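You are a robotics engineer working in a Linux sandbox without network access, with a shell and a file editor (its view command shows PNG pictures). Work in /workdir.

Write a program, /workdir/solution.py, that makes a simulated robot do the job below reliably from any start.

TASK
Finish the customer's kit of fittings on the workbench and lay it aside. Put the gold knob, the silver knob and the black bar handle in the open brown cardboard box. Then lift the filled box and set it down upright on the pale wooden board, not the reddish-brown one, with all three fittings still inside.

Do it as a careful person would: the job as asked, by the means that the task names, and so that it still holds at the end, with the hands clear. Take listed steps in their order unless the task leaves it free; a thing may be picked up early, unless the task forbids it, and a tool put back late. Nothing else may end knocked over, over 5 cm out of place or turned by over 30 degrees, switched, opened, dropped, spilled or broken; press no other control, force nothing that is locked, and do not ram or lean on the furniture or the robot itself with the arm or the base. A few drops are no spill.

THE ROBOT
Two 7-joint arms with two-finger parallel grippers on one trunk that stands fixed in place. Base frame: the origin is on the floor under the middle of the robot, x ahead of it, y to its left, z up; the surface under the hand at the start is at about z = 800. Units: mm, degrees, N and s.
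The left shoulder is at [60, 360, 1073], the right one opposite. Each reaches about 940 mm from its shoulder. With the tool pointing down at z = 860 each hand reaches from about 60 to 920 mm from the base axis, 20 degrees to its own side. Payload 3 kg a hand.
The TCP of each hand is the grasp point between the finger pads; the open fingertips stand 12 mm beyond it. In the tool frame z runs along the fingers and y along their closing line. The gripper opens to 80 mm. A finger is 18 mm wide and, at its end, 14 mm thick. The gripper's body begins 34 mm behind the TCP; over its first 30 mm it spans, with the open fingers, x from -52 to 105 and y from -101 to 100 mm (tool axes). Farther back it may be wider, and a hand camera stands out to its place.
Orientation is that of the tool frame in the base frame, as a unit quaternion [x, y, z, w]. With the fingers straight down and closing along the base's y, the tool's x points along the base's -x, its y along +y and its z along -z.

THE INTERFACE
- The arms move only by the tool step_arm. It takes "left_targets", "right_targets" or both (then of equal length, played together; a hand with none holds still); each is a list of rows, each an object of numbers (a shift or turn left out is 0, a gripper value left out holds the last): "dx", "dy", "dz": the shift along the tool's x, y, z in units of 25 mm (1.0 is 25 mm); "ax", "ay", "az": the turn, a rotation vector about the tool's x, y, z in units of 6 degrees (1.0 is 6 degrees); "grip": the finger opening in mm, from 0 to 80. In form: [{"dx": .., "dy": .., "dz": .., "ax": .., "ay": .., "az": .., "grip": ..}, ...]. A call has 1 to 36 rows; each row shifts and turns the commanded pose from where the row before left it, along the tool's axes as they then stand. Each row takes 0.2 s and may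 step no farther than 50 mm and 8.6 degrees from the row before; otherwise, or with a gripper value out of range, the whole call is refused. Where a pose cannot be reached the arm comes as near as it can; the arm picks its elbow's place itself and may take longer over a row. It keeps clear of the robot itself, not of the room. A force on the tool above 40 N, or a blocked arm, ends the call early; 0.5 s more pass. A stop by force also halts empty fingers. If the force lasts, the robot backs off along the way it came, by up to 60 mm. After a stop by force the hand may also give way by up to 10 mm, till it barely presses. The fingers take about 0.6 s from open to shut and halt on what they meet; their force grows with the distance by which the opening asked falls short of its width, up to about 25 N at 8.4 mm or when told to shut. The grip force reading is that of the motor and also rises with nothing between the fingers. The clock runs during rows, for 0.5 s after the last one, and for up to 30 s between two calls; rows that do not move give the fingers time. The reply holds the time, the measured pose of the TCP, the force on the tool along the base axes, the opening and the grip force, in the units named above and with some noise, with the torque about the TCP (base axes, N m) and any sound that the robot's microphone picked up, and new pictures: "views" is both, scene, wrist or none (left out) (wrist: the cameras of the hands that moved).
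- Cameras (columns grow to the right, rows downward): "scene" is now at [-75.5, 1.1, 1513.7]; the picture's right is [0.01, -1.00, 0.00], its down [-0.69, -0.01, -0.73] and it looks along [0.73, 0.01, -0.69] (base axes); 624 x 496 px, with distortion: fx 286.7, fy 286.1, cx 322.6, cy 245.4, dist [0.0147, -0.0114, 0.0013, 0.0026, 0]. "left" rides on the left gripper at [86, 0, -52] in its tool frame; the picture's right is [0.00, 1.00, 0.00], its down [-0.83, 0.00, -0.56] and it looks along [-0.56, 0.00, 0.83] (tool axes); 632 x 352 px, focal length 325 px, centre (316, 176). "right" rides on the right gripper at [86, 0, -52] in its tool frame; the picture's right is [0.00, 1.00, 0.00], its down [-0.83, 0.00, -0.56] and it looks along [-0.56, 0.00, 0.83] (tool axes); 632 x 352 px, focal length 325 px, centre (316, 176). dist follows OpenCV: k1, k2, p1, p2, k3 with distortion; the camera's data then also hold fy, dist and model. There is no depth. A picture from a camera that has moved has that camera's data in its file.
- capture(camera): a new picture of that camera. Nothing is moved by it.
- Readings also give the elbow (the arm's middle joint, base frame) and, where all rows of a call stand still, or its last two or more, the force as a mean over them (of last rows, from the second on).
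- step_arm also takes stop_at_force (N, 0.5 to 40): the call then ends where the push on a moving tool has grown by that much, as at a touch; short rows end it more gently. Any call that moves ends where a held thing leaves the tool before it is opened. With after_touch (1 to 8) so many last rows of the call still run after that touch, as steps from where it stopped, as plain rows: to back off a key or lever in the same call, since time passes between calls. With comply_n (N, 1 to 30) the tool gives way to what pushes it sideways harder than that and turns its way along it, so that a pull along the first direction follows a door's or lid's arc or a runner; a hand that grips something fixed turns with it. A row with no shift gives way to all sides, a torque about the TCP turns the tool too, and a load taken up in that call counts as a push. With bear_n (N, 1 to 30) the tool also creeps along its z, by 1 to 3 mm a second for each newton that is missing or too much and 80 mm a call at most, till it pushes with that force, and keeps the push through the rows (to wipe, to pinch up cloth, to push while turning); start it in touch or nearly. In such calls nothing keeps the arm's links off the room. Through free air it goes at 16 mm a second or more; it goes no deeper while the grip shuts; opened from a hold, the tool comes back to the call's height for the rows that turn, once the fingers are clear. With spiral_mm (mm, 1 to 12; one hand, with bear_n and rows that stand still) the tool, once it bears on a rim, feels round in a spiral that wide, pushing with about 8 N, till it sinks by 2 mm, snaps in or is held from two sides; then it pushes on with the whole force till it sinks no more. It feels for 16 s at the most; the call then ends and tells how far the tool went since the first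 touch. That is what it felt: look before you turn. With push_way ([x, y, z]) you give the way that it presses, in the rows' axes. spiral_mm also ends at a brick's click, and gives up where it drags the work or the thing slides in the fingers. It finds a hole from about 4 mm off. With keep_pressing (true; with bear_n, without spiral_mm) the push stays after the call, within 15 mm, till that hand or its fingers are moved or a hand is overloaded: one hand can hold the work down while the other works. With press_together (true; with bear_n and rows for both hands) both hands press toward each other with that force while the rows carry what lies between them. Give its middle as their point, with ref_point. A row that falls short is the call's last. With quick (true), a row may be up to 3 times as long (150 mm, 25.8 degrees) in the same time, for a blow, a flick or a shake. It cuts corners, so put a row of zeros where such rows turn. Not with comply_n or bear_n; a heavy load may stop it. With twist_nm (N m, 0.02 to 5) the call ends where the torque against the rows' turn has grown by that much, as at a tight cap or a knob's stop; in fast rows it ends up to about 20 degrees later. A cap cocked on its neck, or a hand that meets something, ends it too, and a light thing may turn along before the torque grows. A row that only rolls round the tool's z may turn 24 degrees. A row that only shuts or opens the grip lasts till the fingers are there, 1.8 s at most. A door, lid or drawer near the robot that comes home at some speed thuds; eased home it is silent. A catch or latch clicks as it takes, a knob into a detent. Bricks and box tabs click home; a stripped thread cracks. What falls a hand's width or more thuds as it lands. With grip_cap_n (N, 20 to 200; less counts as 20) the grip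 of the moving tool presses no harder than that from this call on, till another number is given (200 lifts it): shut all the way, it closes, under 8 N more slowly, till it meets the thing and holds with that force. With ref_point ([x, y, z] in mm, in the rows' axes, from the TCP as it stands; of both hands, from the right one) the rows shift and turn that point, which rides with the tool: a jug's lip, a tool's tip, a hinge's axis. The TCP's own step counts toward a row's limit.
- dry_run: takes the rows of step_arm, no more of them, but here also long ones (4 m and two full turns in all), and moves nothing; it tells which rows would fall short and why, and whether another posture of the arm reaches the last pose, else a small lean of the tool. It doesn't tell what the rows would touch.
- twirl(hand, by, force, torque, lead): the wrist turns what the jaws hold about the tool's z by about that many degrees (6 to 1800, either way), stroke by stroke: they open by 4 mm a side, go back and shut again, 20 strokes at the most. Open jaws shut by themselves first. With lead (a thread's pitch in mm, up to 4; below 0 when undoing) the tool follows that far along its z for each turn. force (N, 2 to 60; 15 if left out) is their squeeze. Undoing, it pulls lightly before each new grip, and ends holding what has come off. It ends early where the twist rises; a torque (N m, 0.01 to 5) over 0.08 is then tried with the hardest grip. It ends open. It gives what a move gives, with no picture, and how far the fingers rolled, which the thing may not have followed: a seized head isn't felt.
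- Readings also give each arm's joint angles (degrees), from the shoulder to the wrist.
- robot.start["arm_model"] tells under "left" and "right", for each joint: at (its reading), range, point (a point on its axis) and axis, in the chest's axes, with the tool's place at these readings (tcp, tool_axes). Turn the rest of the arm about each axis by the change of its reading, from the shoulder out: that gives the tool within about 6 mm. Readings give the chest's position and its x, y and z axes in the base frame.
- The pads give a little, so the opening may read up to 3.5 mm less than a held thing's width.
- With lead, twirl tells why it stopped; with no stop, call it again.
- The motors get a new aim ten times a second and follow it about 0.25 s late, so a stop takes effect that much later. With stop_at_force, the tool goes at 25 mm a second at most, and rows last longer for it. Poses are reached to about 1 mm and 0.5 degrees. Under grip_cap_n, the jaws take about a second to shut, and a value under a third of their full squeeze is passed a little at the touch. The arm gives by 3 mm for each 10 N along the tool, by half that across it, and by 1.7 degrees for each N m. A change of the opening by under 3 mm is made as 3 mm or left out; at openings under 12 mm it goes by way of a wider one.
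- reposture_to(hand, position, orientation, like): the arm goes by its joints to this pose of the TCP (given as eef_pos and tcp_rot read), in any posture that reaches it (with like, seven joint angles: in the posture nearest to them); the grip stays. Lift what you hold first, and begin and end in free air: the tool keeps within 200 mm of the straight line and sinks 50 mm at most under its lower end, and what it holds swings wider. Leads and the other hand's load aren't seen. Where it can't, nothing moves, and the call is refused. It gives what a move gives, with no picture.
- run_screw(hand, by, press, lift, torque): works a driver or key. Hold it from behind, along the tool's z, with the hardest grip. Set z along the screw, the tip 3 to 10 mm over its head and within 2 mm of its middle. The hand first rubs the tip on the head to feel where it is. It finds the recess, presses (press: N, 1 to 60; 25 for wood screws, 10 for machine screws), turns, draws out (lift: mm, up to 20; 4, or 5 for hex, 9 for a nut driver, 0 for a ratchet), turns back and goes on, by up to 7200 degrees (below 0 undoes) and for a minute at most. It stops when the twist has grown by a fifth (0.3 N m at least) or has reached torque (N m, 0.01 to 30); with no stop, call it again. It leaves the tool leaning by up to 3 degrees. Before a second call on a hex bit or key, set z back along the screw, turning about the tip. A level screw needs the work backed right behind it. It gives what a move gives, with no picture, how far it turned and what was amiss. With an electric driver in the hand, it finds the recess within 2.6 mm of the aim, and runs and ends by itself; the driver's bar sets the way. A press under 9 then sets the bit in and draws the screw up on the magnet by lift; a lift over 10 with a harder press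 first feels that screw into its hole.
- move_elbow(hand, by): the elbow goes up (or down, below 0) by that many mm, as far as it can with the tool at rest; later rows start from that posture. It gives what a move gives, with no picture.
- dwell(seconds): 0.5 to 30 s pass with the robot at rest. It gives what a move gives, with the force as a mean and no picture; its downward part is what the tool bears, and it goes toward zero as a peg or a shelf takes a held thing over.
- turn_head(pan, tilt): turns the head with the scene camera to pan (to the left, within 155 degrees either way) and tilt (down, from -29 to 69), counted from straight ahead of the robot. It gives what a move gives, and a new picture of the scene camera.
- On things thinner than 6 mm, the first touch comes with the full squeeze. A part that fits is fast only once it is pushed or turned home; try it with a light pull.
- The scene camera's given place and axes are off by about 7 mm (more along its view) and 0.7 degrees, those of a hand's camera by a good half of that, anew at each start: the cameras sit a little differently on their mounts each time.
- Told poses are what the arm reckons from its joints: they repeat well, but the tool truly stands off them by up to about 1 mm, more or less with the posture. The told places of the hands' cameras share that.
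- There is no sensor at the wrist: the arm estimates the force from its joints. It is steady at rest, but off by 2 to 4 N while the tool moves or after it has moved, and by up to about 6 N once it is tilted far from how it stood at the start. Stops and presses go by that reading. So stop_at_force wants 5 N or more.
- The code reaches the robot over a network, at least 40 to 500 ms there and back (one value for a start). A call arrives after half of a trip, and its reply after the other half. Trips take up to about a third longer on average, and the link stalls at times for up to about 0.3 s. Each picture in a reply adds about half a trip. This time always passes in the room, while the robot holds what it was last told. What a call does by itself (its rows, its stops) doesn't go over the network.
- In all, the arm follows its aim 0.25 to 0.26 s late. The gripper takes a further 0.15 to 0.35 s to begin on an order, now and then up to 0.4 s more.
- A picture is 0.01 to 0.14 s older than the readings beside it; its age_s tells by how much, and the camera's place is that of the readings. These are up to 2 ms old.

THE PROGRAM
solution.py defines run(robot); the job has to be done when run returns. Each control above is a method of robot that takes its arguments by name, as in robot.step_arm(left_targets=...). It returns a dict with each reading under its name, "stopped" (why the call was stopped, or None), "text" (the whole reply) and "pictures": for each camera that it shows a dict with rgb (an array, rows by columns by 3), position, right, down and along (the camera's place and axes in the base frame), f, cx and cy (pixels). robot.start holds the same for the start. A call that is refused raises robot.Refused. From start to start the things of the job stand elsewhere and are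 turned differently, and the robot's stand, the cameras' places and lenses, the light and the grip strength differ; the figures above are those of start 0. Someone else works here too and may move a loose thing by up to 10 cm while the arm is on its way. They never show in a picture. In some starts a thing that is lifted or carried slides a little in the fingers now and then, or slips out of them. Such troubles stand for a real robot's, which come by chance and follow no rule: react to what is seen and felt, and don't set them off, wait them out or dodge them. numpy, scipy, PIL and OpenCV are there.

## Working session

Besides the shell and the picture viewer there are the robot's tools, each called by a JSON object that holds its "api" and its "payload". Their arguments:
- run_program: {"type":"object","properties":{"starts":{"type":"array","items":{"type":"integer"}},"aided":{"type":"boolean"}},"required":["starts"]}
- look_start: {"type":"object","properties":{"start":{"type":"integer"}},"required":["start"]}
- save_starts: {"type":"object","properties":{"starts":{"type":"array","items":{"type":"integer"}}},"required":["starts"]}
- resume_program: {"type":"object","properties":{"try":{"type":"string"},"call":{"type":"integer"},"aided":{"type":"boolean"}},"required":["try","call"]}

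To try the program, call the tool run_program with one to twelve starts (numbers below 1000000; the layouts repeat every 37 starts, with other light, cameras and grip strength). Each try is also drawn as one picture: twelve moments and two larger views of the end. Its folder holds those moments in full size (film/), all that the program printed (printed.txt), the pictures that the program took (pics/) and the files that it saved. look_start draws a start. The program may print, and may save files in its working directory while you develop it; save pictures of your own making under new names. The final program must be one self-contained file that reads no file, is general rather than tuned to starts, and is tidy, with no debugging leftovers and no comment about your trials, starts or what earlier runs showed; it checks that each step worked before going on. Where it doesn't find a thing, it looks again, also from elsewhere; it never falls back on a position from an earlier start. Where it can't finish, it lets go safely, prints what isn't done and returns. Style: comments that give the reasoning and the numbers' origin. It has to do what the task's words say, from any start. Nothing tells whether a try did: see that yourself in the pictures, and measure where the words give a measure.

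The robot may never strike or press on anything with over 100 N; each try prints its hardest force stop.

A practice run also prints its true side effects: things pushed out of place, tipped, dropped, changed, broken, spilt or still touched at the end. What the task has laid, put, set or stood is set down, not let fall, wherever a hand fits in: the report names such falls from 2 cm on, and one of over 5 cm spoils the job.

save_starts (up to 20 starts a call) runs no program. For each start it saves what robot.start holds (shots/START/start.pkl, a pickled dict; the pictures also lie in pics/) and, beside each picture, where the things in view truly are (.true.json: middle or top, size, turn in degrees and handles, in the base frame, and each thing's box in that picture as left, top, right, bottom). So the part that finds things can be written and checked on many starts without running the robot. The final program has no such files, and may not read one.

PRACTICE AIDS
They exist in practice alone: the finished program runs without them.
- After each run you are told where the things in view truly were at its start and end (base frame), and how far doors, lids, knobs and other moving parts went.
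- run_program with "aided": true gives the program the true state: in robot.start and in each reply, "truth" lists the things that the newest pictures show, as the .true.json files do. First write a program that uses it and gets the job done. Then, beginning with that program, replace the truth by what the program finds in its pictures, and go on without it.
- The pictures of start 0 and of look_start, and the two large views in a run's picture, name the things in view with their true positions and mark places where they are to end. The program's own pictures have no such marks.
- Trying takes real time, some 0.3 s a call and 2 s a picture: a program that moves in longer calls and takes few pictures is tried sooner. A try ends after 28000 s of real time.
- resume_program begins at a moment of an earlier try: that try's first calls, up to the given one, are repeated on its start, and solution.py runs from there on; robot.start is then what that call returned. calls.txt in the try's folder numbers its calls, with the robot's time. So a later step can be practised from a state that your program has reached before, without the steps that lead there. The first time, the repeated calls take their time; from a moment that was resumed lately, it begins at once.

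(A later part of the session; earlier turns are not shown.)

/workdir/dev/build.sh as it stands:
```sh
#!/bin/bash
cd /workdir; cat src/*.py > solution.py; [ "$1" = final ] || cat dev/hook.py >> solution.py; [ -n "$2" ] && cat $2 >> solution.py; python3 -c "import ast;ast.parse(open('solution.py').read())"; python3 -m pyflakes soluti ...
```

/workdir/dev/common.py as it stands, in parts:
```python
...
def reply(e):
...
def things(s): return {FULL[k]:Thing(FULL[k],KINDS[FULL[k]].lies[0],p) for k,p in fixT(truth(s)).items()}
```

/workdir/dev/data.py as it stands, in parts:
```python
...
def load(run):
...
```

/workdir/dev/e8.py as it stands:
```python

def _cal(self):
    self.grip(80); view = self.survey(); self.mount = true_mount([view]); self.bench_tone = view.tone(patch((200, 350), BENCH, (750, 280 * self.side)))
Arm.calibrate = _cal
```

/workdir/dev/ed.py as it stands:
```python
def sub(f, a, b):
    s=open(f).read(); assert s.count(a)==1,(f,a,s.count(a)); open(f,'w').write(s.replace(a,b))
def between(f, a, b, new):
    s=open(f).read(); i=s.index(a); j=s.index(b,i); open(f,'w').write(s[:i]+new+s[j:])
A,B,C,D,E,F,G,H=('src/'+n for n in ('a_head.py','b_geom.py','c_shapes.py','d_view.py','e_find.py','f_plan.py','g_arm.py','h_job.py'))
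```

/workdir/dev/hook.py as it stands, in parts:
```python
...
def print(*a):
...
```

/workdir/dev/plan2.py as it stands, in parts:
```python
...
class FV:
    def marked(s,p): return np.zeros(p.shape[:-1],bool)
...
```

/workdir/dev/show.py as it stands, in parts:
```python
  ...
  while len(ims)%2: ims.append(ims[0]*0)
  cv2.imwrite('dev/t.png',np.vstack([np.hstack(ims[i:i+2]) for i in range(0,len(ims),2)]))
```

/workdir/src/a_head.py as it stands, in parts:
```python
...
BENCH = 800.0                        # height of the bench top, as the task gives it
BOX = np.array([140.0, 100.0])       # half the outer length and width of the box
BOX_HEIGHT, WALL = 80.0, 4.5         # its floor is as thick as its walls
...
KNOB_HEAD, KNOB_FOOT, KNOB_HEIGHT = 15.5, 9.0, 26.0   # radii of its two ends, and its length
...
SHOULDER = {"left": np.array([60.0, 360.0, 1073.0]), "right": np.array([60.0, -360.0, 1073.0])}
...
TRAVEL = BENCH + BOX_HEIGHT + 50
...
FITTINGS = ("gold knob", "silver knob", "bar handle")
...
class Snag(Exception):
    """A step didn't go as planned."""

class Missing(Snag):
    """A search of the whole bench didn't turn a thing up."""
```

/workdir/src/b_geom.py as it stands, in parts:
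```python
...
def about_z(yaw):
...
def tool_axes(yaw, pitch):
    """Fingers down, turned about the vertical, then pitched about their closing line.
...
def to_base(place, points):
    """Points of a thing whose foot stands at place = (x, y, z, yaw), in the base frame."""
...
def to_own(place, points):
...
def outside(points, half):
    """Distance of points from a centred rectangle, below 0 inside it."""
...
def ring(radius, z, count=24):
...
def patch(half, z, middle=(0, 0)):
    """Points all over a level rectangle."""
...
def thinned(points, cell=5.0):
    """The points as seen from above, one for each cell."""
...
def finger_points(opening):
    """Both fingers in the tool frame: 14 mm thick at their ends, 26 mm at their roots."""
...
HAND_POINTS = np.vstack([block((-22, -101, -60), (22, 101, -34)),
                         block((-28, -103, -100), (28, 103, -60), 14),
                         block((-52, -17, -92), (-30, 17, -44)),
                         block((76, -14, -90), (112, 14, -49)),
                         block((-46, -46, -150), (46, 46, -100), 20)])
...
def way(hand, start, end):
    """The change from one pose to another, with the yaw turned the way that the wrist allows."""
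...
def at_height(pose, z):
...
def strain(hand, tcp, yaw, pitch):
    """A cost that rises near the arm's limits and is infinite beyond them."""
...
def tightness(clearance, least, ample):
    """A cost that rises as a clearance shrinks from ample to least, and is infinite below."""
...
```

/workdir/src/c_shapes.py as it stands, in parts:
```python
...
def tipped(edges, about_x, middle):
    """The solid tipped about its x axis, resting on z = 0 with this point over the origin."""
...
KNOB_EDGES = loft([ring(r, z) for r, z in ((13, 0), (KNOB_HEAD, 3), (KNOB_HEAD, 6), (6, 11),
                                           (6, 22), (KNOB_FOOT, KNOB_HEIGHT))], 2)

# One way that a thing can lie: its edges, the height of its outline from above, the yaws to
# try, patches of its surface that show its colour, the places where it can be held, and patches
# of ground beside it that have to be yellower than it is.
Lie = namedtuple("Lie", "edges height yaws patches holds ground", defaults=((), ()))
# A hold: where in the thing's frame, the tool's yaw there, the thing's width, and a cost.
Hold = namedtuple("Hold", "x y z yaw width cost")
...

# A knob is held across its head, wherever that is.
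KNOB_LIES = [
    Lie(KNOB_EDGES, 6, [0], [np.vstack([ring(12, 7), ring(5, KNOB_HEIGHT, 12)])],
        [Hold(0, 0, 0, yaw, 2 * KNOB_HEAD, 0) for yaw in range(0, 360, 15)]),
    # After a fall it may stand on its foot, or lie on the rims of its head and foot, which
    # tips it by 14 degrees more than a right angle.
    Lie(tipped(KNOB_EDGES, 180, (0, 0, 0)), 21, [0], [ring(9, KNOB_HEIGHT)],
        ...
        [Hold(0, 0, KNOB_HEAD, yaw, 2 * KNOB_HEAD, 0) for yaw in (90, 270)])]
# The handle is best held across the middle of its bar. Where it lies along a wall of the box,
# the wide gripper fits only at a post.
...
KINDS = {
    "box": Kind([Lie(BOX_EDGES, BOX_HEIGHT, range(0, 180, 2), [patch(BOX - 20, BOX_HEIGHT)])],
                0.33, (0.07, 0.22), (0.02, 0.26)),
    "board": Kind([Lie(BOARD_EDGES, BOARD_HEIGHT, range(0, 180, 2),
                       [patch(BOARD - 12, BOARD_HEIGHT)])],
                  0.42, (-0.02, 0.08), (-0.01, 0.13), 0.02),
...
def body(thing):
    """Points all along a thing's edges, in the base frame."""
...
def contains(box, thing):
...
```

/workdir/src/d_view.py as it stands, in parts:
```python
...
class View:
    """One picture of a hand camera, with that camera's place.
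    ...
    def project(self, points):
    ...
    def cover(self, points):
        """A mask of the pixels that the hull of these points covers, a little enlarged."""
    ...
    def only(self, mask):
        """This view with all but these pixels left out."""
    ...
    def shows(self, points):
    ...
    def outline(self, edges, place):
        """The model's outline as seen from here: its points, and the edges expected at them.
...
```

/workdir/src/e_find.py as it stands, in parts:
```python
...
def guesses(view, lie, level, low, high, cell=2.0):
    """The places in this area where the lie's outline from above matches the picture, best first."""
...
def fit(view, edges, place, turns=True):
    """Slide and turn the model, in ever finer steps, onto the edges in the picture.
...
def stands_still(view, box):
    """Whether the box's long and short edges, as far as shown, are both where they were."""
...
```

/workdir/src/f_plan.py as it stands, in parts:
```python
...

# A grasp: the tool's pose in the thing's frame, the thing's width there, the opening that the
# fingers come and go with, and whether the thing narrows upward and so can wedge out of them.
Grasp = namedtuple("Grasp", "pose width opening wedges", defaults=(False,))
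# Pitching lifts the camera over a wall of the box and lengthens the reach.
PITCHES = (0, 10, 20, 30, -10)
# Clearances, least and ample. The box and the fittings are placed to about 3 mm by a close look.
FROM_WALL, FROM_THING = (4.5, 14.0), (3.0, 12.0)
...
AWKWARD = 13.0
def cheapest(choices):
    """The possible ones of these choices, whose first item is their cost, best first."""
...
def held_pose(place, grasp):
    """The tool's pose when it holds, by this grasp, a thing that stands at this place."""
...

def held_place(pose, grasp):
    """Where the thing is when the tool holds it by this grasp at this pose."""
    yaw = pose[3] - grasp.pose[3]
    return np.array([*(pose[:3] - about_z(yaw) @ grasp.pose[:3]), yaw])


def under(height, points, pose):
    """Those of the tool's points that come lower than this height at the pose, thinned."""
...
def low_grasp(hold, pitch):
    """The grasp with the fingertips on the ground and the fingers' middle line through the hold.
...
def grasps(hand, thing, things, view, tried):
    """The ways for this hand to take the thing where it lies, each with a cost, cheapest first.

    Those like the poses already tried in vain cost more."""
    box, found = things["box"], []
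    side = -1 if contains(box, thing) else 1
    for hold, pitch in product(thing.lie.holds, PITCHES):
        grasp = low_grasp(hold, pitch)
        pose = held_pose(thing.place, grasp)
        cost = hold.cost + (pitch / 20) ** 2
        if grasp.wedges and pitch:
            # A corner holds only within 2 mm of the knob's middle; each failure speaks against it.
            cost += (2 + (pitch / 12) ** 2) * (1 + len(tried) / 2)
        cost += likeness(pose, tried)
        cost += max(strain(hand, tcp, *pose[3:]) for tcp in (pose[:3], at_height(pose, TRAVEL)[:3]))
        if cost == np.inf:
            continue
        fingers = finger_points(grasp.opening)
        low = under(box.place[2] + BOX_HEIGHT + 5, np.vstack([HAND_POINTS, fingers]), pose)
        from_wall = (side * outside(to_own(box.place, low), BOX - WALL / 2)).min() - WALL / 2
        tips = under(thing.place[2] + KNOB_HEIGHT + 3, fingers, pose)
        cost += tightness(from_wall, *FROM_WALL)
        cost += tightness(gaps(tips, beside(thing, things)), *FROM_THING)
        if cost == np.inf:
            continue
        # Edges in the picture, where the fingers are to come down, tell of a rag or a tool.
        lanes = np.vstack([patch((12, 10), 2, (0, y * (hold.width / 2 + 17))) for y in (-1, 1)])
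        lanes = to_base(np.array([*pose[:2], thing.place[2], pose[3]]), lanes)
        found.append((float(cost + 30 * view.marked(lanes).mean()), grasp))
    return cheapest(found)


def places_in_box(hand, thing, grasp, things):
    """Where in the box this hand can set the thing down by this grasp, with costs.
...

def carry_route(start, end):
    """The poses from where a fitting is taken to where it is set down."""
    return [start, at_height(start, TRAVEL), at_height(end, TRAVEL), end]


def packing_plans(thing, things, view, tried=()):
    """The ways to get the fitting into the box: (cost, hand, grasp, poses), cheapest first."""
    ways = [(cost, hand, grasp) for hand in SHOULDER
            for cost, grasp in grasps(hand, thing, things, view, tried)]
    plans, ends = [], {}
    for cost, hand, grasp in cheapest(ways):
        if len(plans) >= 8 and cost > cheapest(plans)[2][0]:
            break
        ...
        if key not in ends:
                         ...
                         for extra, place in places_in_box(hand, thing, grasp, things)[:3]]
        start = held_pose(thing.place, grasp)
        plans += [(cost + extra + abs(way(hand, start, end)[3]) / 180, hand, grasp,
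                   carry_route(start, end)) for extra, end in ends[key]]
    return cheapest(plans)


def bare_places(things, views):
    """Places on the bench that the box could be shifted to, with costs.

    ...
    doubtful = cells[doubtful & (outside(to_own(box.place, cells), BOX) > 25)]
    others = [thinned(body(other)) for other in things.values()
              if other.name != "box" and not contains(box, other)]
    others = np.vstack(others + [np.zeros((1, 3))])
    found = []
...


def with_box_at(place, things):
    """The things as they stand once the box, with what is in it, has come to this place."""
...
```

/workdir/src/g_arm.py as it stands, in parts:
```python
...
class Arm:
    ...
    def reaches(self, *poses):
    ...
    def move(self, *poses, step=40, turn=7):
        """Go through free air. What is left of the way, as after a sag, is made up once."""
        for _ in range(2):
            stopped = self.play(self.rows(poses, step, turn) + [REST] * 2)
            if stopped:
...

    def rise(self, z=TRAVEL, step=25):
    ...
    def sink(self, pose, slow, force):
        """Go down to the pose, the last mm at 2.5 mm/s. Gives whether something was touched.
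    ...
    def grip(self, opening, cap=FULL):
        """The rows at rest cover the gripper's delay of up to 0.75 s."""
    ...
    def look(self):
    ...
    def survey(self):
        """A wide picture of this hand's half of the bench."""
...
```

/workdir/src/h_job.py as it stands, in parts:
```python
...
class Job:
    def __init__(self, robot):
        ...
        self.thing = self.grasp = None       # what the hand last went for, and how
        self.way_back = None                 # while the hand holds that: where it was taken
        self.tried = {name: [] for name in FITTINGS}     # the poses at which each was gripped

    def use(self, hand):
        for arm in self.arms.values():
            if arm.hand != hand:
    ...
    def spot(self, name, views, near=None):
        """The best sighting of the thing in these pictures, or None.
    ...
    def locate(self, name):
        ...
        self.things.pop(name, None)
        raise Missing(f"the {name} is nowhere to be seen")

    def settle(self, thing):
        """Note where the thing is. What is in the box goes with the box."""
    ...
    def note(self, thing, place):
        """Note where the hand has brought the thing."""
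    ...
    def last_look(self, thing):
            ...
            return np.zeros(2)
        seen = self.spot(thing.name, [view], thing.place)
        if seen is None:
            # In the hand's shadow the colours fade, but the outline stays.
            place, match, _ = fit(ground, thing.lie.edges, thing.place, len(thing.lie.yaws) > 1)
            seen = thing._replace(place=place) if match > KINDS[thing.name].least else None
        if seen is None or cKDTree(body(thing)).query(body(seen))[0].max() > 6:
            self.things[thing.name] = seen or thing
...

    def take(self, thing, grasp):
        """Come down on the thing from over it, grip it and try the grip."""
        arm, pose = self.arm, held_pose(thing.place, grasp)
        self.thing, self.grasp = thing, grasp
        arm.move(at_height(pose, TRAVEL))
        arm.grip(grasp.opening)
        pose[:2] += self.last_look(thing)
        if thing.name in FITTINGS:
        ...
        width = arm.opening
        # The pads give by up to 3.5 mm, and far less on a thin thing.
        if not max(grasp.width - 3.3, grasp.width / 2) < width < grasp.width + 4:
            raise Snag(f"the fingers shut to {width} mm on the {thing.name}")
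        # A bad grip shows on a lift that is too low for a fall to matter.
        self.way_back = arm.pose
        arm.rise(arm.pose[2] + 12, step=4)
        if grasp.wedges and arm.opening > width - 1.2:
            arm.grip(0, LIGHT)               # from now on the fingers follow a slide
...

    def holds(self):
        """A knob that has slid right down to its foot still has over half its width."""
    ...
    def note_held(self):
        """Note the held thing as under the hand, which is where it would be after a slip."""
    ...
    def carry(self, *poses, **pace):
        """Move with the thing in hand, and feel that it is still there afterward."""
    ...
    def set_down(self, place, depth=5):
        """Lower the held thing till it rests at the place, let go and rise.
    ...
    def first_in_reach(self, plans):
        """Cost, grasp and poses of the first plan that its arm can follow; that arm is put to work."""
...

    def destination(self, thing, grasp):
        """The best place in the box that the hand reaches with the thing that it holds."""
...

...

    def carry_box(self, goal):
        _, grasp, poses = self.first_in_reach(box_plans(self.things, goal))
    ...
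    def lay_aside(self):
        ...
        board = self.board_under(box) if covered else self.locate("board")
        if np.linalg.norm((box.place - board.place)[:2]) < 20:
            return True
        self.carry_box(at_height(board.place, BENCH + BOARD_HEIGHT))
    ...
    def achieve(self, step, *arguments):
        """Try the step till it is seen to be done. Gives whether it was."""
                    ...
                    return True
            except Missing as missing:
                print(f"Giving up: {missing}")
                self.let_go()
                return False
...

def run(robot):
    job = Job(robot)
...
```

```bash
cd /workdir; grep -v "^   #" runs/021_start30/trace.txt | sed -n 1,40p | cut -c1-200; grep -n "PIC" runs/021_start30/trace.txt | sed -n 1,12p | cut -c1-160
```

```text
SPOT box [608.6  -8.3 800.    0.4] lie0 sc 0.51 err 2.2 z [800.0, 880.0] tilt 0
SPOT board [ 675.8 -330.6  800.   138.3] lie0 sc 0.79 err 1.9 z [800.0, 812.0] tilt 0
SPOT gold knob [484.5 303.  800.   71.9] lie2 sc 0.43 err 8.5 z [794.0, 829.0] tilt 104
SPOT silver knob [593.3  21.6 804.5   0. ] lie0 sc 0.50 err 2.1 z [804.0, 830.0] tilt 0
SPOT bar handle [626.  -10.1 804.5  90.7] lie0 sc 0.51 err 3.7 z [804.0, 816.0] tilt 0
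SPOT box [612.   -9.6 800.    0.2] lie0 sc 0.63 err 2.0 z [800.0, 880.0] tilt 0
SPOT gold knob [484.9 301.8 800.   72.4] lie2 sc 0.50 err 7.6 z [794.0, 829.0] tilt 104
STILL True [[0.0, 0.0], [0.0, 0.0]]
TAKE gold knob left [ -0.   -0.4  13.4 270.  -10. ]
STILL True [[0.77, 0.27], [0.0, 0.0]]
SPOT gold knob [490.8 299.7 800.    0. ] lie0 sc 0.40 err 1.4 z [794.0, 829.0] tilt 104
Trying again: the gold knob isn't where it was
SPOT box [611.7  -9.7 800.    0. ] lie0 sc 0.62 err 1.7 z [800.0, 880.0] tilt 0
SPOT gold knob [484.6 301.6 800.   73. ] lie2 sc 0.49 err 7.8 z [794.0, 829.0] tilt 104
STILL True [[0.0, 0.0], [0.0, 0.0]]
TAKE gold knob left [ -0.   -0.4  13.4 270.  -10. ]
STILL True [[0.76, 0.27], [0.0, 0.0]]
SPOT gold knob [490.5 299.5 800.    0. ] lie0 sc 0.40 err 1.6 z [794.0, 829.0] tilt 104
Trying again: the gold knob isn't where it was
SPOT box [611.9  -9.6 800.    0.2] lie0 sc 0.61 err 1.9 z [800.0, 880.0] tilt 0
SPOT gold knob [484.6 301.8 800.   72.5] lie2 sc 0.50 err 7.9 z [794.0, 829.0] tilt 104
STILL True [[0.0, 0.0], [0.0, 0.0]]
TAKE gold knob left [ -0.   -0.4  13.4 270.  -10. ]
STILL True [[0.77, 0.28], [0.0, 0.0]]
SPOT gold knob [490.5 299.3 800.    0. ] lie0 sc 0.38 err 1.6 z [794.0, 829.0] tilt 104
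Trying again: the gold knob isn't where it was
SPOT box [612.1  -9.6 800.    0.2] lie0 sc 0.63 err 2.1 z [800.0, 880.0] tilt 0
SPOT gold knob [485.  301.7 800.   72.1] lie2 sc 0.49 err 7.5 z [794.0, 829.0] tilt 104
STILL True [[0.0, 0.0], [0.0, 0.0]]
TAKE gold knob left [ -0.   -0.4  13.4 270.  -10. ]
STILL True [[0.78, 0.29], [0.0, 0.0]]
SPOT gold knob [490.7 299.6 800.    0. ] lie0 sc 0.39 err 1.5 z [794.0, 829.0] tilt 104
Trying again: the gold knob isn't where it was
SPOT box [611.8  -9.4 800.    0. ] lie0 sc 0.61 err 1.9 z [800.0, 880.0] tilt 0
SPOT gold knob [484.8 301.9 800.   71.3] lie2 sc 0.49 err 7.8 z [794.0, 829.0] tilt 104
STILL True [[0.0, 0.0], [0.0, 0.0]]
TAKE gold knob left [ -0.   -0.4  13.4 270.  -10. ]
STILL True [[0.8, 0.28], [0.73, 0.01]]
SPOT gold knob [490.9 299.4 800.    0. ] lie0 sc 0.38 err 1.2 z [794.0, 829.0] tilt 104
Trying again: the gold knob isn't where it was
3:   #0 t410 l n1 [560.1, 289.7, 1210.4] op 80.0 F [0.5, 0.6, 2.4] T [-0.18, 0.06, -0.02]    PIC
6:   #1 t415 r n1 [560.2, -290.0, 1209.5] op 79.7 F [3.7, 0.0, 1.2] T [0.03, 0.26, 0.18]    PIC
8:   #2 t418 l n1 [560.1, 289.7, 1210.0] op 80.0 F [1.3, 2.5, 2.0] T [-0.26, 0.28, 0.02]    PIC
10:   #3 t420 r n1 [559.8, -289.4, 1210.5] op 79.7 F [3.5, -0.1, 1.2] T [-0.11, 0.13, 0.1]    PIC
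19:   #4 t441 l n1 [608.5, -10.1, 1056.4] op 80.0 F [0.7, 1.0, 0.6] T [-0.13, 0.27, 0.02]    PIC
22:   #5 t446 l n1 [483.2, 284.3, 958.4] op 80.0 F [0.5, -0.4, 0.2] T [0.11, 0.09, -0.13]    PIC
28:   #6 t453 l n1 [485.4, 302.3, 929.7] op 46.1 F [0.0, 2.0, 0.8] T [-0.2, 0.02, 0.1]    PIC
34:   #7 t459 l n1 [612.8, -11.0, 1057.0] op 46.1 F [1.9, 2.1, -0.7] T [-0.02, 0.45, -0.3]    PIC
37:   #8 t464 l n1 [489.1, 281.5, 958.4] op 46.1 F [0.6, 0.9, -1.9] T [-0.04, 0.11, -0.11]    PIC
43:   #9 t470 l n1 [484.7, 301.9, 929.8] op 46.1 F [-0.3, 1.2, -1.4] T [-0.19, -0.13, 0.07]    PIC
49:   #10 t476 l n1 [611.4, -11.6, 1058.5] op 46.1 F [0.9, 2.0, -1.6] T [-0.22, 0.44, -0.06]    PIC
52:   #11 t481 l n1 [490.1, 281.8, 956.7] op 46.1 F [0.8, 0.9, 0.4] T [0.07, 0.2, -0.09]    PIC
```

```bash
cd /workdir && cat > dev/zoom.py <<'E'
from show import *
# usage: zoom.py run:index:x,y ... crops round that bench point, with fits of all lies
ims=[]
for a in sys.argv[1:]:
    run,i,xy=a.split(':'); e=load('runs/'+run)[int(i)]; v=View(reply(e),e['hand'],e['mount'],e['bench']); p=np.array([*map(float,xy.split(','))])
    z=p[2] if len(p)>2 else 800
    u=v.project(np.array([*p[:2],z+12])); S=5; R=40
    M=np.float32([[S,0,S*(R-u[0])],[0,S,S*(R-u[1])]])
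    im=cv2.warpAffine(e['pic']['rgb'][:,:,::-1],M,(2*R*S,2*R*S),flags=cv2.INTER_CUBIC); raw=im.copy(); out=[]
    for lie,col in zip(KNOB_LIES,((0,255,0),(255,0,0),(0,0,255))):
        G=guesses(v,lie,z,p[:2]-25,p[:2]+25)[:4]
        if not len(G): continue
        pl,m,s=max((fit(v,lie.edges,g,len(lie.yaws)>1) for g in G),key=lambda x:x[1]); out.append((round(float(m),2),pl.round(1).tolist()))
        if lie is KNOB_LIES[1]: continue
        pts,_=v.outline(lie.edges,pl)
        for q in v.project(to_base(pl,pts)): cv2.circle(im,tuple(np.int32(np.round(S*(q-u+R)))),1,col,-1)
    print(a,out); ims.append(np.vstack([raw,im]))
cv2.imwrite('dev/t.png',np.hstack(ims))
E
python3 dev/zoom.py 021_start30:5:488,300 021_start30:6:488,300 021_start30:9:488,300 019_start31:18:697,19,804.5
```

```text
021_start30:5:488,300 [(0.24, [483.4, 299.4, 800.0, 0.0]), (0.27, [491.9, 300.5, 800.0, 0.0]), (0.72, [485.0, 301.7, 800.0, 72.4])]
021_start30:6:488,300 [(0.51, [490.7, 299.6, 800.0, 0.0]), (0.3, [482.2, 302.4, 800.0, 0.0]), (0.36, [493.4, 305.3, 800.0, 318.1])]
021_start30:9:488,300 [(0.52, [490.4, 299.6, 800.0, 0.0]), (0.28, [478.8, 303.9, 800.0, 0.0]), (0.29, [486.2, 310.6, 800.0, 349.5])]
019_start31:18:697,19,804.5 [(0.22, [697.3, 16.3, 804.5, 0.0]), (0.28, [701.1, 12.1, 804.5, 0.0]), (0.45, [692.8, 21.6, 804.5, 55.8])]
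```

View /workdir/dev/t.png

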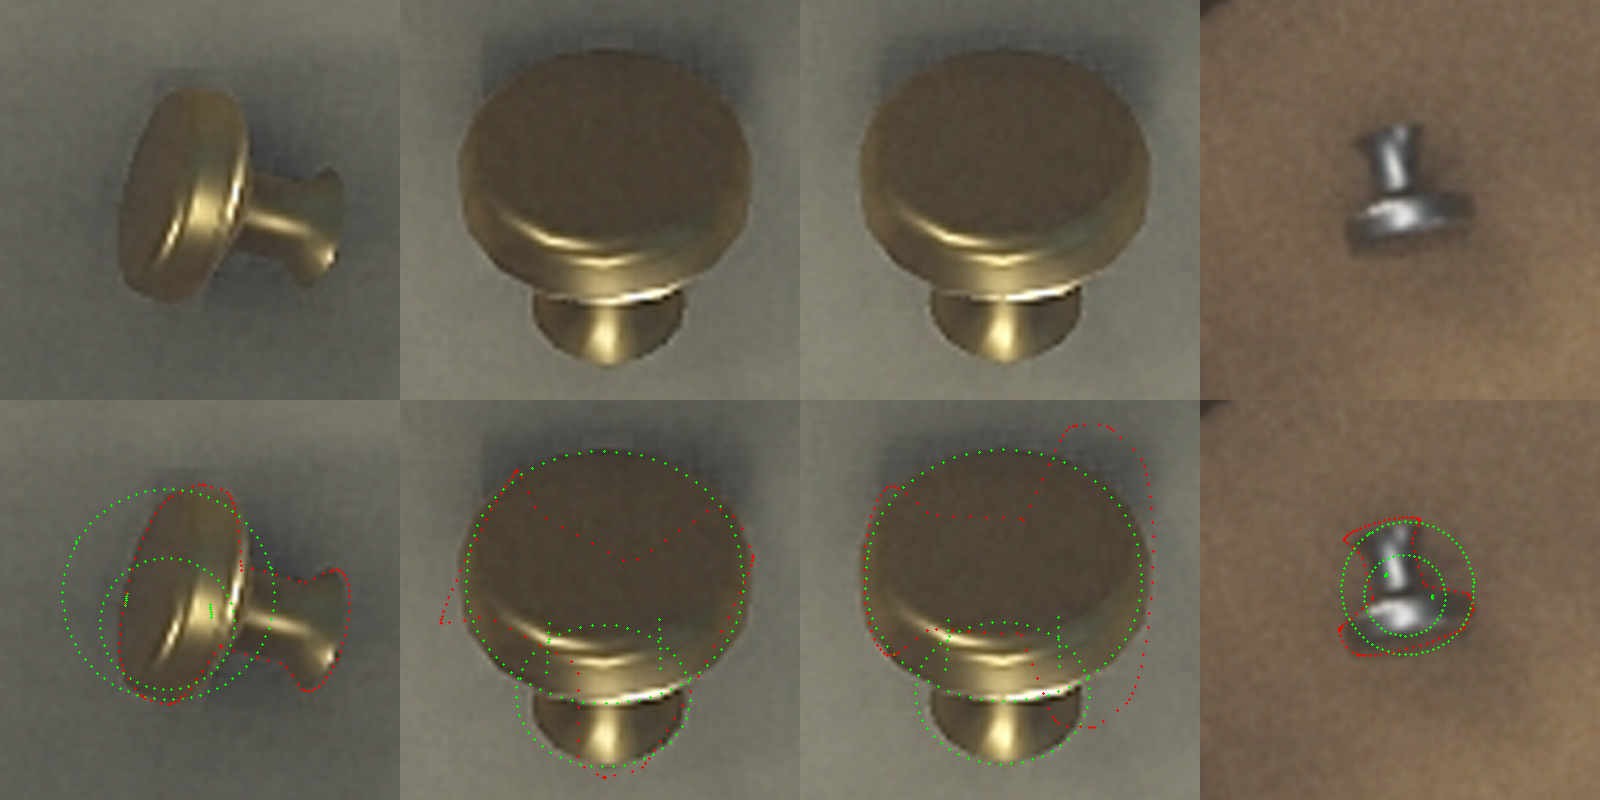

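```bash
cd /workdir && cat > /tmp/p1.py <<'E'
import sys; sys.path.insert(0,'dev')
from ed import *
sub(H,'''        seen = self.spot(thing.name, [view], thing.place)
        if seen is None:
            # In the hand's shadow the colours fade, but the outline stays.
            place, match, _ = fit(ground, thing.lie.edges, thing.place, len(thing.lie.yaws) > 1)
            seen = thing._replace(place=place) if match > KINDS[thing.name].least else None
''','''        # The known outline comes first: in the hand's shadow the colours fade, and from this
        # slant a search can take a lying knob for a standing one.
        place, match, _ = fit(ground, thing.lie.edges, thing.place, len(thing.lie.yaws) > 1)
        seen = thing._replace(place=place) if match > KINDS[thing.name].least else None
        if match < 0.55:
            seen = self.spot(thing.name, [view], thing.place) or seen
''')
E
python3 /tmp/p1.py; dev/build.sh dev dev/e8.py
```

```text
1331 solution.py
```

{"api": "resume_program", "payload": {"try": "019_start30", "call": 194, "aided": true}}

```text
start 30: the program ran to its end; ended at 596 s after 79 calls; force stops 0; side effects: knob tipped; picture: runs/022_start30/film.png
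truly, at the start (base frame, mm): cabinet knob middle [510.0, 302.0, 813.0], turned 49.0 degrees; open order box middle [610.0, -10.0, 840.0], turned -180.0 degrees; bar handle middle [493.0, 185.0, 806.0], turned -62.0 degrees; cabinet knob middle [497.0, -422.0, 813.0], turned -124.0 degrees; pale shelf blank middle [674.0, -331.0, 806.0], turned 138.0 degrees; small wax tin middle [740.0, 210.0, 812.0], turned 0.0 degrees; cotton rag middle [636.0, 365.0, 815.0], its own corners [[570.0, 289.0, 805.0], [545.0, 349.0, 801.0], [718.0, 388.0, 802.0], [722.0, 304.0, 801.0]], 30% lying open; try square middle [890.0, 247.0, 808.0], turned 100.0 degrees; steel parts tray middle [850.0, 20.0, 811.0], turned -180.0 degrees
truly, at the end (base frame, mm): cabinet knob middle [632.0, -347.0, 828.0], turned -42.0 degrees; open order box middle [673.0, -330.0, 852.0], turned 138.0 degrees; bar handle middle [679.0, -341.0, 822.0], turned -127.0 degrees; cabinet knob middle [680.0, -295.0, 829.0], turned -167.0 degrees; pale shelf blank middle [674.0, -331.0, 806.0], turned 138.0 degrees; cotton rag middle [636.0, 365.0, 815.0], its own corners [[570.0, 289.0, 805.0], [545.0, 349.0, 801.0], [718.0, 388.0, 802.0], [722.0, 304.0, 801.0]], 30% lying open
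Done: the filled box stands on the pale board.
```

```bash
cd /workdir && cat > /tmp/p2.py <<'E'
import sys; sys.path.insert(0,'dev')
from ed import *
# ---- shapes
between(C,'# One way that a thing can lie','# A hold: where','''# One way that a thing can lie: its edges, the height of its outline from above, the yaws to
# try, patches of its surface that show its colour, the places where it can be held, patches of
# ground beside it that have to be yellower than it is, and where its top points if it has fallen.
Lie = namedtuple("Lie", "edges height yaws patches holds ground top", defaults=((), (), None))
''')
between(C,'# A knob is held across its head','# The handle is best held','''# A knob is best held across its head, wherever that is. Where the box leaves no choice, a lying
# one is taken anyhow; from the rim of its head to that of its foot it is up to 34 mm wide.
ROUND = range(0, 360, 15)
KNOB_LIES = [
    Lie(KNOB_EDGES, 6, [0], [np.vstack([ring(12, 7), ring(5, KNOB_HEIGHT, 12)])],
        [Hold(0, 0, 0, yaw, 2 * KNOB_HEAD, 0) for yaw in ROUND]),
    # After a fall it may stand on its foot, or lie on the rims of its head and foot, which
    # tips it by 14 degrees more than a right angle.
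    Lie(tipped(KNOB_EDGES, 180, (0, 0, 0)), 21, [0], [ring(9, KNOB_HEIGHT)],
        [Hold(0, 0, KNOB_HEIGHT - 3, yaw, 2 * KNOB_HEAD, 0) for yaw in ROUND], top=(0, 0, -1)),
    Lie(tipped(KNOB_EDGES, 104, (0, 0, 4)), 12, range(0, 360, 10),
        [np.vstack([patch((8, 2), 24), patch((3, 5), 15, (0, -14))])],
        [Hold(0, 0, KNOB_HEAD, yaw, 2 * KNOB_HEAD, 0) if yaw % 180 == 90
         else Hold(0, -4 - 5 * abs(np.cos(np.radians(yaw))), 12, yaw, 34, 8) for yaw in ROUND],
        top=(0, -0.97, -0.24))]
''')
# ---- planning
between(F,"# A grasp: the tool's pose","# Pitching lifts",'''# A grasp: the tool's pose in the thing's frame, the thing's width there, the opening that the
# fingers come and go with, whether the thing narrows upward and so can wedge out of them, and how
# far aside the hand comes down, so that one finger draws the thing to the middle as they shut.
Grasp = namedtuple("Grasp", "pose width opening wedges aside", defaults=(False, 0))
''')
sub(F,'''def held_place(pose, grasp):''','''def coming_down(place, grasp):
    """The tool's pose and the opening with which it comes down on a thing at this place."""
    pose = held_pose(place, grasp)
    pose[:3] += about_z(pose[3]) @ [0, grasp.aside, 0]
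    return pose, min(grasp.opening + 2 * abs(grasp.aside), 80)


def held_place(pose, grasp):''')
between(F,"    box, found = things[\"box\"], []\n    side = -1","        if grasp.wedges and pitch:",'''    box, found = things["box"], []
    side = -1 if contains(box, thing) else 1
    asides = (0, -10, 10, -20, 20) if contains(box, thing) else (0,)
    for hold, pitch, aside in product(thing.lie.holds, PITCHES, asides):
        grasp = low_grasp(hold, pitch)._replace(aside=aside)
        pose, opening = coming_down(thing.place, grasp)
        cost = hold.cost + (pitch / 20) ** 2 + (aside / 10) ** 2
''')
sub(F,'''        fingers = finger_points(grasp.opening)
        low = under(box.place[2]''','''        fingers = finger_points(opening)
        low = under(box.place[2]''')
sub(F,"(0, y * (hold.width / 2 + 17))","(0, y * (opening / 2 + 9.5))")
between(F,'def carry_route(start, end):','def packing_plans','''def carry_route(thing, grasp, start, end, box):
    """The poses that lead from where a fitting is taken: up, to the box's side, over it, down.

    At the side the hand has done its turning, and the fitting is still 20 mm short of the box."""
    load, over = to_base(held_place(end, grasp), thing.lie.edges.point), at_height(end, TRAVEL)
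    for back in np.linspace(0, [*(start - end)[:2], 0], 31):
        if outside(to_own(box.place, load + back), BOX).min() > 20:
            break
    return [at_height(start, TRAVEL), over + [*back, 0, 0], over, end]


''')
sub(F,'''        start = held_pose(thing.place, grasp)
        plans += [(cost + extra + abs(way(hand, start, end)[3]) / 180, hand, grasp,
                   carry_route(start, end)) for extra, end in ends[key]]
    return cheapest(plans)
''','''        start, _ = coming_down(thing.place, grasp)
        plans += [(cost + extra + abs(way(hand, start, end)[3]) / 180, hand, grasp,
                   [start, *carry_route(thing, grasp, start, end, things["box"])])
                  for extra, end in ends[key]]
    return cheapest(plans)


def clutter(moved, things, views):
    """Points of the bench that aren't seen to be bare in these wide pictures.

    The ground under the thing that is to be moved, and under its shadow, is known to be bare."""
    cells = np.array(list(product(range(380, 1000, 6), range(-520, 521, 6), [BENCH])))
    views = [view.only(~view.cover(body(things["box"]))) for view in views]
    doubtful = (np.any([view.marked(cells) for view in views], axis=0)
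                | ~np.any([view.shows(cells) for view in views], axis=0))
    own = np.abs(moved.lie.edges.point[:, :2]).max(axis=0)
    return cells[doubtful & (outside(to_own(moved.place, cells), own) > 25)]


def release_poses(hand, pitch, load, things, doubtful):
    """Where over bare bench the hand, so pitched, can let go of its load, with costs.

    The lowest point of hand and load stays 4 mm over the bench."""
    box, found = things["box"], []
    points = np.vstack([HAND_POINTS, finger_points(50), load])
    z = BENCH + 4 - (points @ tool_axes(0, pitch)[2]).min()
    spots = np.array(list(product(range(540, 821, 20), range(-380, 381, 20), [z])))
    others = [thinned(body(other)) for other in things.values() if other.name == "board"]
    tree = cKDTree(np.vstack([doubtful, *others])[:, :2])
    for yaw in range(0, 360, 30):
        pose = np.array([0, 0, z, yaw, pitch])
        # The tools on the bench are under 35 mm high. The knob needs some room to come to rest.
        low = thinned(np.vstack([under(BENCH + 35, points, pose), ring(35, 0)]), 12)
        high = thinned(under(box.place[2] + BOX_HEIGHT + 10, points, pose), 12)
        near = tree.query(spots[:, None, :2] + low[:, :2], distance_upper_bound=20)[0].min(axis=1)
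        from_box = outside(to_own(box.place, spots[:, None] + np.vstack([low, high])), BOX).min(axis=1)
        # Taking it up again is easy with the hand's half width between it and the box.
        cost = (tightness(near, 6, 20) + tightness(from_box, 12, 30)
                + tightness(outside(to_own(box.place, spots), BOX), 50, 120)
                + np.maximum(*(strain(hand, spots + [0, 0, rise], yaw, pitch) for rise in (0, TRAVEL - z))))
        found += [(c, pose + [*spot[:2], 0, 0, 0]) for c, spot in zip(cost, spots)]
    return cheapest(found)


def standing_plans(thing, things, view, doubtful, tried):
    """The ways to stand a fallen knob up: (cost, hand, grasp, poses), cheapest first.

    The hand takes it, pitches as far as the bench allows and lets go. From a lean of under 50
    degrees it then settles on its head. If that can't be had, it at least comes to lie in the open."""
    ways, plans = [], []
    for hand in SHOULDER:
        for cost, grasp in grasps(hand, thing, things, view, tried):
            top = np.array(thing.lie.top) @ tool_axes(*grasp.pose[3:])
            lean, pitch = min((np.degrees(np.arccos(tool_axes(0, pitch)[2] @ top)), pitch)
                              for pitch in STEEPEST)
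            ways.append((cost + lean / 3, hand, grasp, pitch))
    for cost, hand, grasp, pitch in cheapest(ways)[:4]:
        start, _ = coming_down(thing.place, grasp)
        load = (thing.lie.edges.point - grasp.pose[:3]) @ tool_axes(*grasp.pose[3:])
        ends = cheapest((extra + np.linalg.norm((end - start)[:2]) / 100
                         + abs(way(hand, start, end)[3]) / 120, end)
                        for extra, end in release_poses(hand, pitch, load, things, doubtful)[:1000])
        plans += [(cost + extra, hand, grasp, [start, at_height(start, TRAVEL), at_height(end, TRAVEL), end])
                  for extra, end in ends[:3]]
    return cheapest(plans)
''')
sub(F,'''# Clearances, least and ample.''','''# Low over the bench, the camera limits the pitch one way and the block behind the hand the other.
STEEPEST = (-35, 58)
# Clearances, least and ample.''')
between(F,'def bare_places(things, views):','    others = [thinned(body(other)) for other in things.values()\n              if other.name != "box"','''def bare_places(things, doubtful):
    """Places on the bench that the box could be shifted to, with costs.

    The best are bare, clear of the job's other things, and where both hands reach in with ease:
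    some 650 mm straight ahead."""
    box = things["box"]
''')
# ---- job
sub(H,'''        self.tried = {name: [] for name in FITTINGS}     # the poses at which each was gripped
''','''        self.tried = {name: [] for name in FITTINGS}     # the poses at which each was gripped
        self.turns_left = dict.fromkeys(FITTINGS, 5)     # tries at standing each up after a fall
        self.set_by_hand = set()             # what has been set down, and not been taken since
''')
sub(H,'''        arm, pose = self.arm, held_pose(thing.place, grasp)
        self.thing, self.grasp = thing, grasp
        arm.move(at_height(pose, TRAVEL))
        arm.grip(grasp.opening)
''','''        arm, (pose, opening) = self.arm, coming_down(thing.place, grasp)
        self.thing, self.grasp = thing, grasp
        arm.move(at_height(pose, TRAVEL))
        arm.grip(opening)
''')
sub(H,'''        # The pads give by up to 3.5 mm, and far less on a thin thing.
        if not max(grasp.width - 3.3, grasp.width / 2) < width < grasp.width + 4:
''','''        # The pads give by up to 3.5 mm; a standing knob that reads narrower is held too high up.
        if not (grasp.width - 3.3 if grasp.wedges else grasp.width / 2) < width < grasp.width + 4:
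''')
sub(H,'''        self.way_back = arm.pose
''','''        self.way_back = arm.pose
        self.set_by_hand -= {thing.name, "box"}
''')
sub(H,'''        self.way_back = None
        self.note(self.thing, place)
''','''        self.way_back = None
        self.set_by_hand.add(self.thing.name)
        self.note(self.thing, place)
''')
between(H,'    def destination(self, thing, grasp):','    def carry_box(self, goal):','''    def route_into_box(self, thing, grasp):
        """The way to the best place in the box that the hand reaches with what it holds."""
        arm = self.arm
        ends = [(cost, held_pose(place, grasp))
                for cost, place in places_in_box(arm.hand, thing, grasp, self.things)]
        for _, end in cheapest((cost + abs(way(arm.hand, arm.pose, end)[3]) / 180, end)
                               for cost, end in ends):
            route = carry_route(thing, grasp, arm.pose, end, self.things["box"])
            if arm.reaches(*route):
                return route
        raise Snag(f"the hand finds no place for the {thing.name}")

    def put_in(self, thing, grasp):
        """Carry the held fitting into the box and set it down."""
        arm = self.arm
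        for _ in range(3):
            up, beside_box, over, end = self.route_into_box(thing, grasp)
            # The hand stops to look beside the box: what falls there can always be taken again.
            self.carry(up, beside_box, step=25)
            view = arm.look()
            load = to_base(held_place(arm.pose, grasp), thing.lie.edges.point)
            if stands_still(view.only(~view.cover(load)), self.things["box"]):
                # Without a guard the fingertips go only 27 mm under the rim: the arm gives by
                # 3 mm for each 10 N, so they can't press with 100 N even on a wall.
                self.carry(over, over, at_height(end, end[2] + BOX_HEIGHT - WALL - 27), step=30)
                if self.set_down(held_place(end, grasp)):
                    return
            print(f"The way down isn't free for the {thing.name}; looking at the box again.")
            self.locate("box")
        raise Snag(f"the {thing.name} doesn't go in")

    def has_fallen_over(self, thing):
        return thing.lie.top is not None and self.turns_left[thing.name] > 0

    def is_packed(self, name):
        """Whether the fitting stands in the box, set down by hand.

        The newest picture may show that; where it doesn't, a closer one is taken."""
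        def as_it_should(thing):
            return (contains(self.things["box"], thing) and name in self.set_by_hand
                    and not self.has_fallen_over(thing))

        last = self.things.get(name)
        seen = last and as_it_should(last) and self.spot(name, [self.view], last.place)
        if seen and as_it_should(seen):
            self.settle(seen)
            return True
        return as_it_should(self.locate(name))

    def pack(self, name):
        """One try at a fitting. Gives True once it is seen to be in the box."""
        box = self.locate("box")
        if self.is_packed(name):
            return True
        if not stands_still(self.view, box):
            raise Snag("the box isn't where it was")
        thing = self.things[name]
        if self.has_fallen_over(thing) and self.stand_up(thing):
            return False
        cost, grasp, _ = self.first_in_reach(
            packing_plans(thing, self.things, self.view, self.tried[name]))
        if grasp is None and contains(box, thing):
            print(f"The {name} fell into the box where no hand fits; it stays as it is.")
            self.set_by_hand.add(name)
            self.turns_left[name] = 0
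            return True
        if cost > AWKWARD and not contains(box, thing):
            working = self.arm.hand
            if self.make_room(thing, cost):
                return False
            if grasp is None:
                raise Stuck(f"no grasp gets the {name} into the box")
            self.use(working)
        self.take(thing, grasp)
        self.put_in(thing, grasp)
        return False

    def doubtful_ground(self, moved):
        return clutter(moved, self.things, [arm.survey() for arm in self.arms.values()])

    def stand_up(self, thing):
        """One try at standing a fallen knob on its head. Gives False if no hand gets at it."""
        _, grasp, poses = self.first_in_reach(standing_plans(
            thing, self.things, self.view, self.doubtful_ground(thing), self.tried[thing.name]))
        if grasp is None:
            return False
        print(f"The {thing.name} has fallen over; standing it up.")
        self.take(thing, grasp)
        self.turns_left[thing.name] -= 1
        self.carry(*poses[1:3], at_height(poses[3], BENCH + 70), step=25)
        if self.arm.sink(poses[3], 12, 5) and self.arm.pose[2] > poses[3][2] + 20:
            raise Snag(f"something is in the way of the {thing.name}")
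        self.arm.grip(grasp.opening + 10)
        self.note_held()
        self.way_back = None
        self.tried[thing.name].clear()
        self.arm.rise()
        return True

    def make_room(self, thing, cost):
        """Shift the box, which stands too far off for the hands or too near the fitting.

        Gives False if there is no place for it that makes the packing clearly easier."""
        for _, place in bare_places(self.things, self.doubtful_ground(self.things["box"]))[:20]:
            plans = packing_plans(thing, with_box_at(place, self.things), self.view,
                                  self.tried[thing.name])
            if plans and plans[0][0] < cost - 4:
                print(f"Shifting the box, to get the {thing.name} into it.")
                self.carry_box(place)
                return True
        return False

''')
sub(H,'''        if np.linalg.norm((box.place - board.place)[:2]) < 20:
''','''        if np.linalg.norm((box.place - board.place)[:2]) < 20 and "box" in self.set_by_hand:
''')
sub(H,'''            except Missing as missing:
                print(f"Giving up: {missing}")
''','''            except Stuck as stuck:
                print(f"No use trying again now: {stuck}")
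''')
sub(H,'raise Missing(','raise Stuck(')
between(H,'        for _ in range(2):\n            left_out','def run(robot)','''        # A later round may succeed: one fitting can lie in the way of another.
        for _ in range(3):
            undone = [f"the {name} isn't in the box" for name in FITTINGS
                      if not self.achieve(self.pack, name)]
            if undone or not self.achieve(self.lay_aside):
                undone.append("the box doesn't stand on the pale board")
                continue
            self.locate("box")
            undone = [f"the {name} hasn't stayed put" for name in FITTINGS if not self.is_packed(name)]
            if not undone:
                break
        return undone


''')
between(A,'class Missing(Snag):','bench didn','''class Stuck(Snag):
    """The same step would fail again: a thing isn't found, or no hand gets at it."""
@@''')
s=open(A).read(); s=s[:s.index('@@')]; open(A,'w').write(s)
E
python3 /tmp/p2.py; tail -8 src/a_head.py; dev/build.sh; python3 dev/plan2.py | cut -c1-170 | head -12
```

```text
class Snag(Exception):
    """A step didn't go as planned."""


class Stuck(Snag):
    """The same step would fail again: a thing isn't found, or no hand gets at it."""
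1459 solution.py
0 [ 660.  -10. -180.] gL p0 c1.9 (-20,30) | sR p0 c1.9 (-20,-30) | bL p20 c1.5 x-3 (25,-3) | boxr c1.2 p10 turn7
1 [611.  41. 178.] gL p0 c1.9 (-20,30) | sR p0 c1.9 (-20,-30) | bL p20 c2.5 x-12 (20,5) | boxr c1.6 p0 turn-91
2 [ 660.   40. -180.] gL p0 c1.9 (-20,30) | sR p0 c1.9 (-20,-30) | bL p20 c2.5 x-12 (20,5) | boxr c0.6 p0 turn-69
3 [ 660.   40. -180.] gL p20 c8.6 (30,-20) [take0 -1.0 plan0 -1.0] | sL p0 c2.1 (20,30) | bL p20 c1.4 x3 (-25,-3) | boxr c0.8 p0 turn78
4 [551.  24.   6.] gL p0 c1.9 (-20,-30) | sR p0 c1.9 (-20,30) | bL p20 c1.4 x3 (25,3) | boxr c0.0 p0 turn-6
5 [685.  48. -16.] gL p0 c1.9 (-20,-30) | sR p0 c1.9 (-20,30) | bL p10 c9.4 x64 (-49,16) | boxr c0.0 p0 turn-4
6 [ 610.   90. -180.] gL p0 c1.8 (-20,30) | sR p0 c1.8 (-20,-30) | bL p20 c2.5 x-12 (20,5) | boxr c1.7 p0 turn58
7 [ 710.   40. -180.] gL p0 c1.9 (20,30) | sR p0 c2.1 (20,-30) | bL p20 c2.5 x12 (-20,5) | boxr c0.4 p0 turn-55
8 [637.  70.   8.] gL p0 c1.9 (-20,-30) | sR p0 c5.3 (-20,30) | bL p20 c1.6 x3 (25,3) | boxr c0.6 p10 turn-22
9 [622. -82. 103.] gR p30 c19.6 (-27,-46) [take0 -1.0 plan0 -1.0] | sR p0 c2.8 (-20,30) | bL p10 c1.2 x16 (20,-2) | boxr c0.0 p0 turn-18
10 [ 783. -108.   89.] gL p20 c12.6 (20,10) [take0 0.0 plan0 -1.0] | sR p-10 c6.1 (18,-30) [take0 0.0 plan0 7.3] | b NONE | boxr c1.3 p0 turn-104
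11 [ 849.  -82. -179.] g NONE | s NONE | b NONE | boxr c5.2 p10 turn-162
```

```bash
cd /workdir; grep -n "def " src/f_plan.py src/h_job.py | cut -c1-110; python3 -m pyflakes solution.py; ls runs | tail -3
```

```text
src/f_plan.py:19:def cheapest(choices):
src/f_plan.py:24:def likeness(pose, failed):
src/f_plan.py:30:def held_pose(place, grasp):
src/f_plan.py:35:def coming_down(place, grasp):
src/f_plan.py:42:def held_place(pose, grasp):
src/f_plan.py:48:def under(height, points, pose):
src/f_plan.py:54:def gaps(points, others):
src/f_plan.py:62:def beside(thing, things):
src/f_plan.py:68:def low_grasp(hold, pitch):
src/f_plan.py:79:def grasps(hand, thing, things, view, tried):
src/f_plan.py:112:def places_in_box(hand, thing, grasp, things):
src/f_plan.py:148:def carry_route(thing, grasp, start, end, box):
src/f_plan.py:159:def packing_plans(thing, things, view, tried=()):
src/f_plan.py:179:def clutter(moved, things, views):
src/f_plan.py:191:def release_poses(hand, pitch, load, things, doubtful):
src/f_plan.py:216:def standing_plans(thing, things, view, doubtful, tried):
src/f_plan.py:239:def bare_places(things, doubtful):
src/f_plan.py:258:def with_box_at(place, things):
src/f_plan.py:269:def box_plans(things, goal):
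src/f_plan.py:298:def viewpoints(hand, now, point, height, axis=None):
src/h_job.py:6:    def __init__(self, robot):
src/h_job.py:17:    def use(self, hand):
src/h_job.py:26:    def survey(self):
src/h_job.py:35:    def level(self, place):
src/h_job.py:40:    def spot(self, name, views, near=None):
src/h_job.py:56:    def look_at(self, point, height, axis=None, in_vain=()):
src/h_job.py:74:    def look_closely(self, thing, in_vain):
src/h_job.py:91:    def hints(self, name):
src/h_job.py:103:    def locate(self, name):
src/h_job.py:113:    def settle(self, thing):
src/h_job.py:122:    def note(self, thing, place):
src/h_job.py:131:    def last_look(self, thing):
src/h_job.py:151:    def take(self, thing, grasp):
src/h_job.py:181:    def holds(self):
src/h_job.py:185:    def note_held(self):
src/h_job.py:189:    def carry(self, *poses, **pace):
src/h_job.py:195:    def set_down(self, place, depth=5):
src/h_job.py:216:    def let_go(self):
src/h_job.py:240:    def first_in_reach(self, plans):
src/h_job.py:248:    def route_into_box(self, thing, grasp):
src/h_job.py:260:    def put_in(self, thing, grasp):
src/h_job.py:279:    def has_fallen_over(self, thing):
src/h_job.py:282:    def is_packed(self, name):
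src/h_job.py:286:        def as_it_should(thing):
src/h_job.py:297:    def pack(self, name):
src/h_job.py:325:    def doubtful_ground(self, moved):
src/h_job.py:328:    def stand_up(self, thing):
src/h_job.py:347:    def make_room(self, thing, cost):
src/h_job.py:360:    def carry_box(self, goal):
src/h_job.py:371:    def board_under(self, box):
src/h_job.py:383:    def lay_aside(self):
src/h_job.py:393:    def achieve(self, step, *arguments):
src/h_job.py:408:    def work(self):
src/h_job.py:425:def run(robot):
020_start31
021_start30
022_start30
python3.13: No module named pyflakes
```

```bash
cd /workdir && dev/build.sh dev dev/e8.py
```

```text
1463 solution.py
```

{"api": "resume_program", "payload": {"try": "019_start30", "call": 194, "aided": true}}

```text
start 30: the program ran to its end; ended at 1025 s after 287 calls; force stops 0; side effects: none; picture: runs/023_start30/film.png
truly, at the start (base frame, mm): cabinet knob middle [510.0, 302.0, 813.0], turned 49.0 degrees; open order box middle [610.0, -10.0, 840.0], turned -180.0 degrees; bar handle middle [493.0, 185.0, 806.0], turned -62.0 degrees; cabinet knob middle [497.0, -422.0, 813.0], turned -124.0 degrees; pale shelf blank middle [674.0, -331.0, 806.0], turned 138.0 degrees; small wax tin middle [740.0, 210.0, 812.0], turned 0.0 degrees; cotton rag middle [636.0, 365.0, 815.0], its own corners [[570.0, 289.0, 805.0], [545.0, 349.0, 801.0], [718.0, 388.0, 802.0], [722.0, 304.0, 801.0]], 30% lying open; try square middle [890.0, 247.0, 808.0], turned 100.0 degrees; steel parts tray middle [850.0, 20.0, 811.0], turned -180.0 degrees
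truly, at the end (base frame, mm): cabinet knob middle [642.0, -340.0, 829.0], turned -20.0 degrees; open order box middle [673.0, -331.0, 852.0], turned 139.0 degrees; bar handle middle [688.0, -345.0, 822.0], turned -139.0 degrees; cabinet knob middle [686.0, -333.0, 829.0], turned -174.0 degrees; pale shelf blank middle [674.0, -331.0, 806.0], turned 138.0 degrees; cotton rag middle [636.0, 365.0, 815.0], its own corners [[570.0, 289.0, 805.0], [545.0, 349.0, 801.0], [718.0, 388.0, 802.0], [722.0, 304.0, 801.0]], 30% lying open
The gold knob has fallen over; standing it up.
Trying again: the fingers shut to 38.7 mm on the silver knob
Trying again: the fingers shut to 39.7 mm on the silver knob
Trying again: the fingers shut to 38.1 mm on the silver knob
Trying again: the fingers shut to 37.4 mm on the silver knob
Trying again: the fingers shut to 37.8 mm on the silver knob
Trying again: the fingers shut to 26.6 mm on the silver knob
Trying again: the fingers shut to 26.6 mm on the silver knob
Trying again: the fingers shut to 26.6 mm on the silver knob
Trying again: the fingers shut to 38.1 mm on the silver knob
Trying again: the fingers shut to 26.9 mm on the silver knob
The bar handle fell into the box where no hand fits; it stays as it is.
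Trying again: the fingers shut to 27.2 mm on the silver knob
The silver knob fell into the box where no hand fits; it stays as it is.
Done: the filled box stands on the pale board.
```

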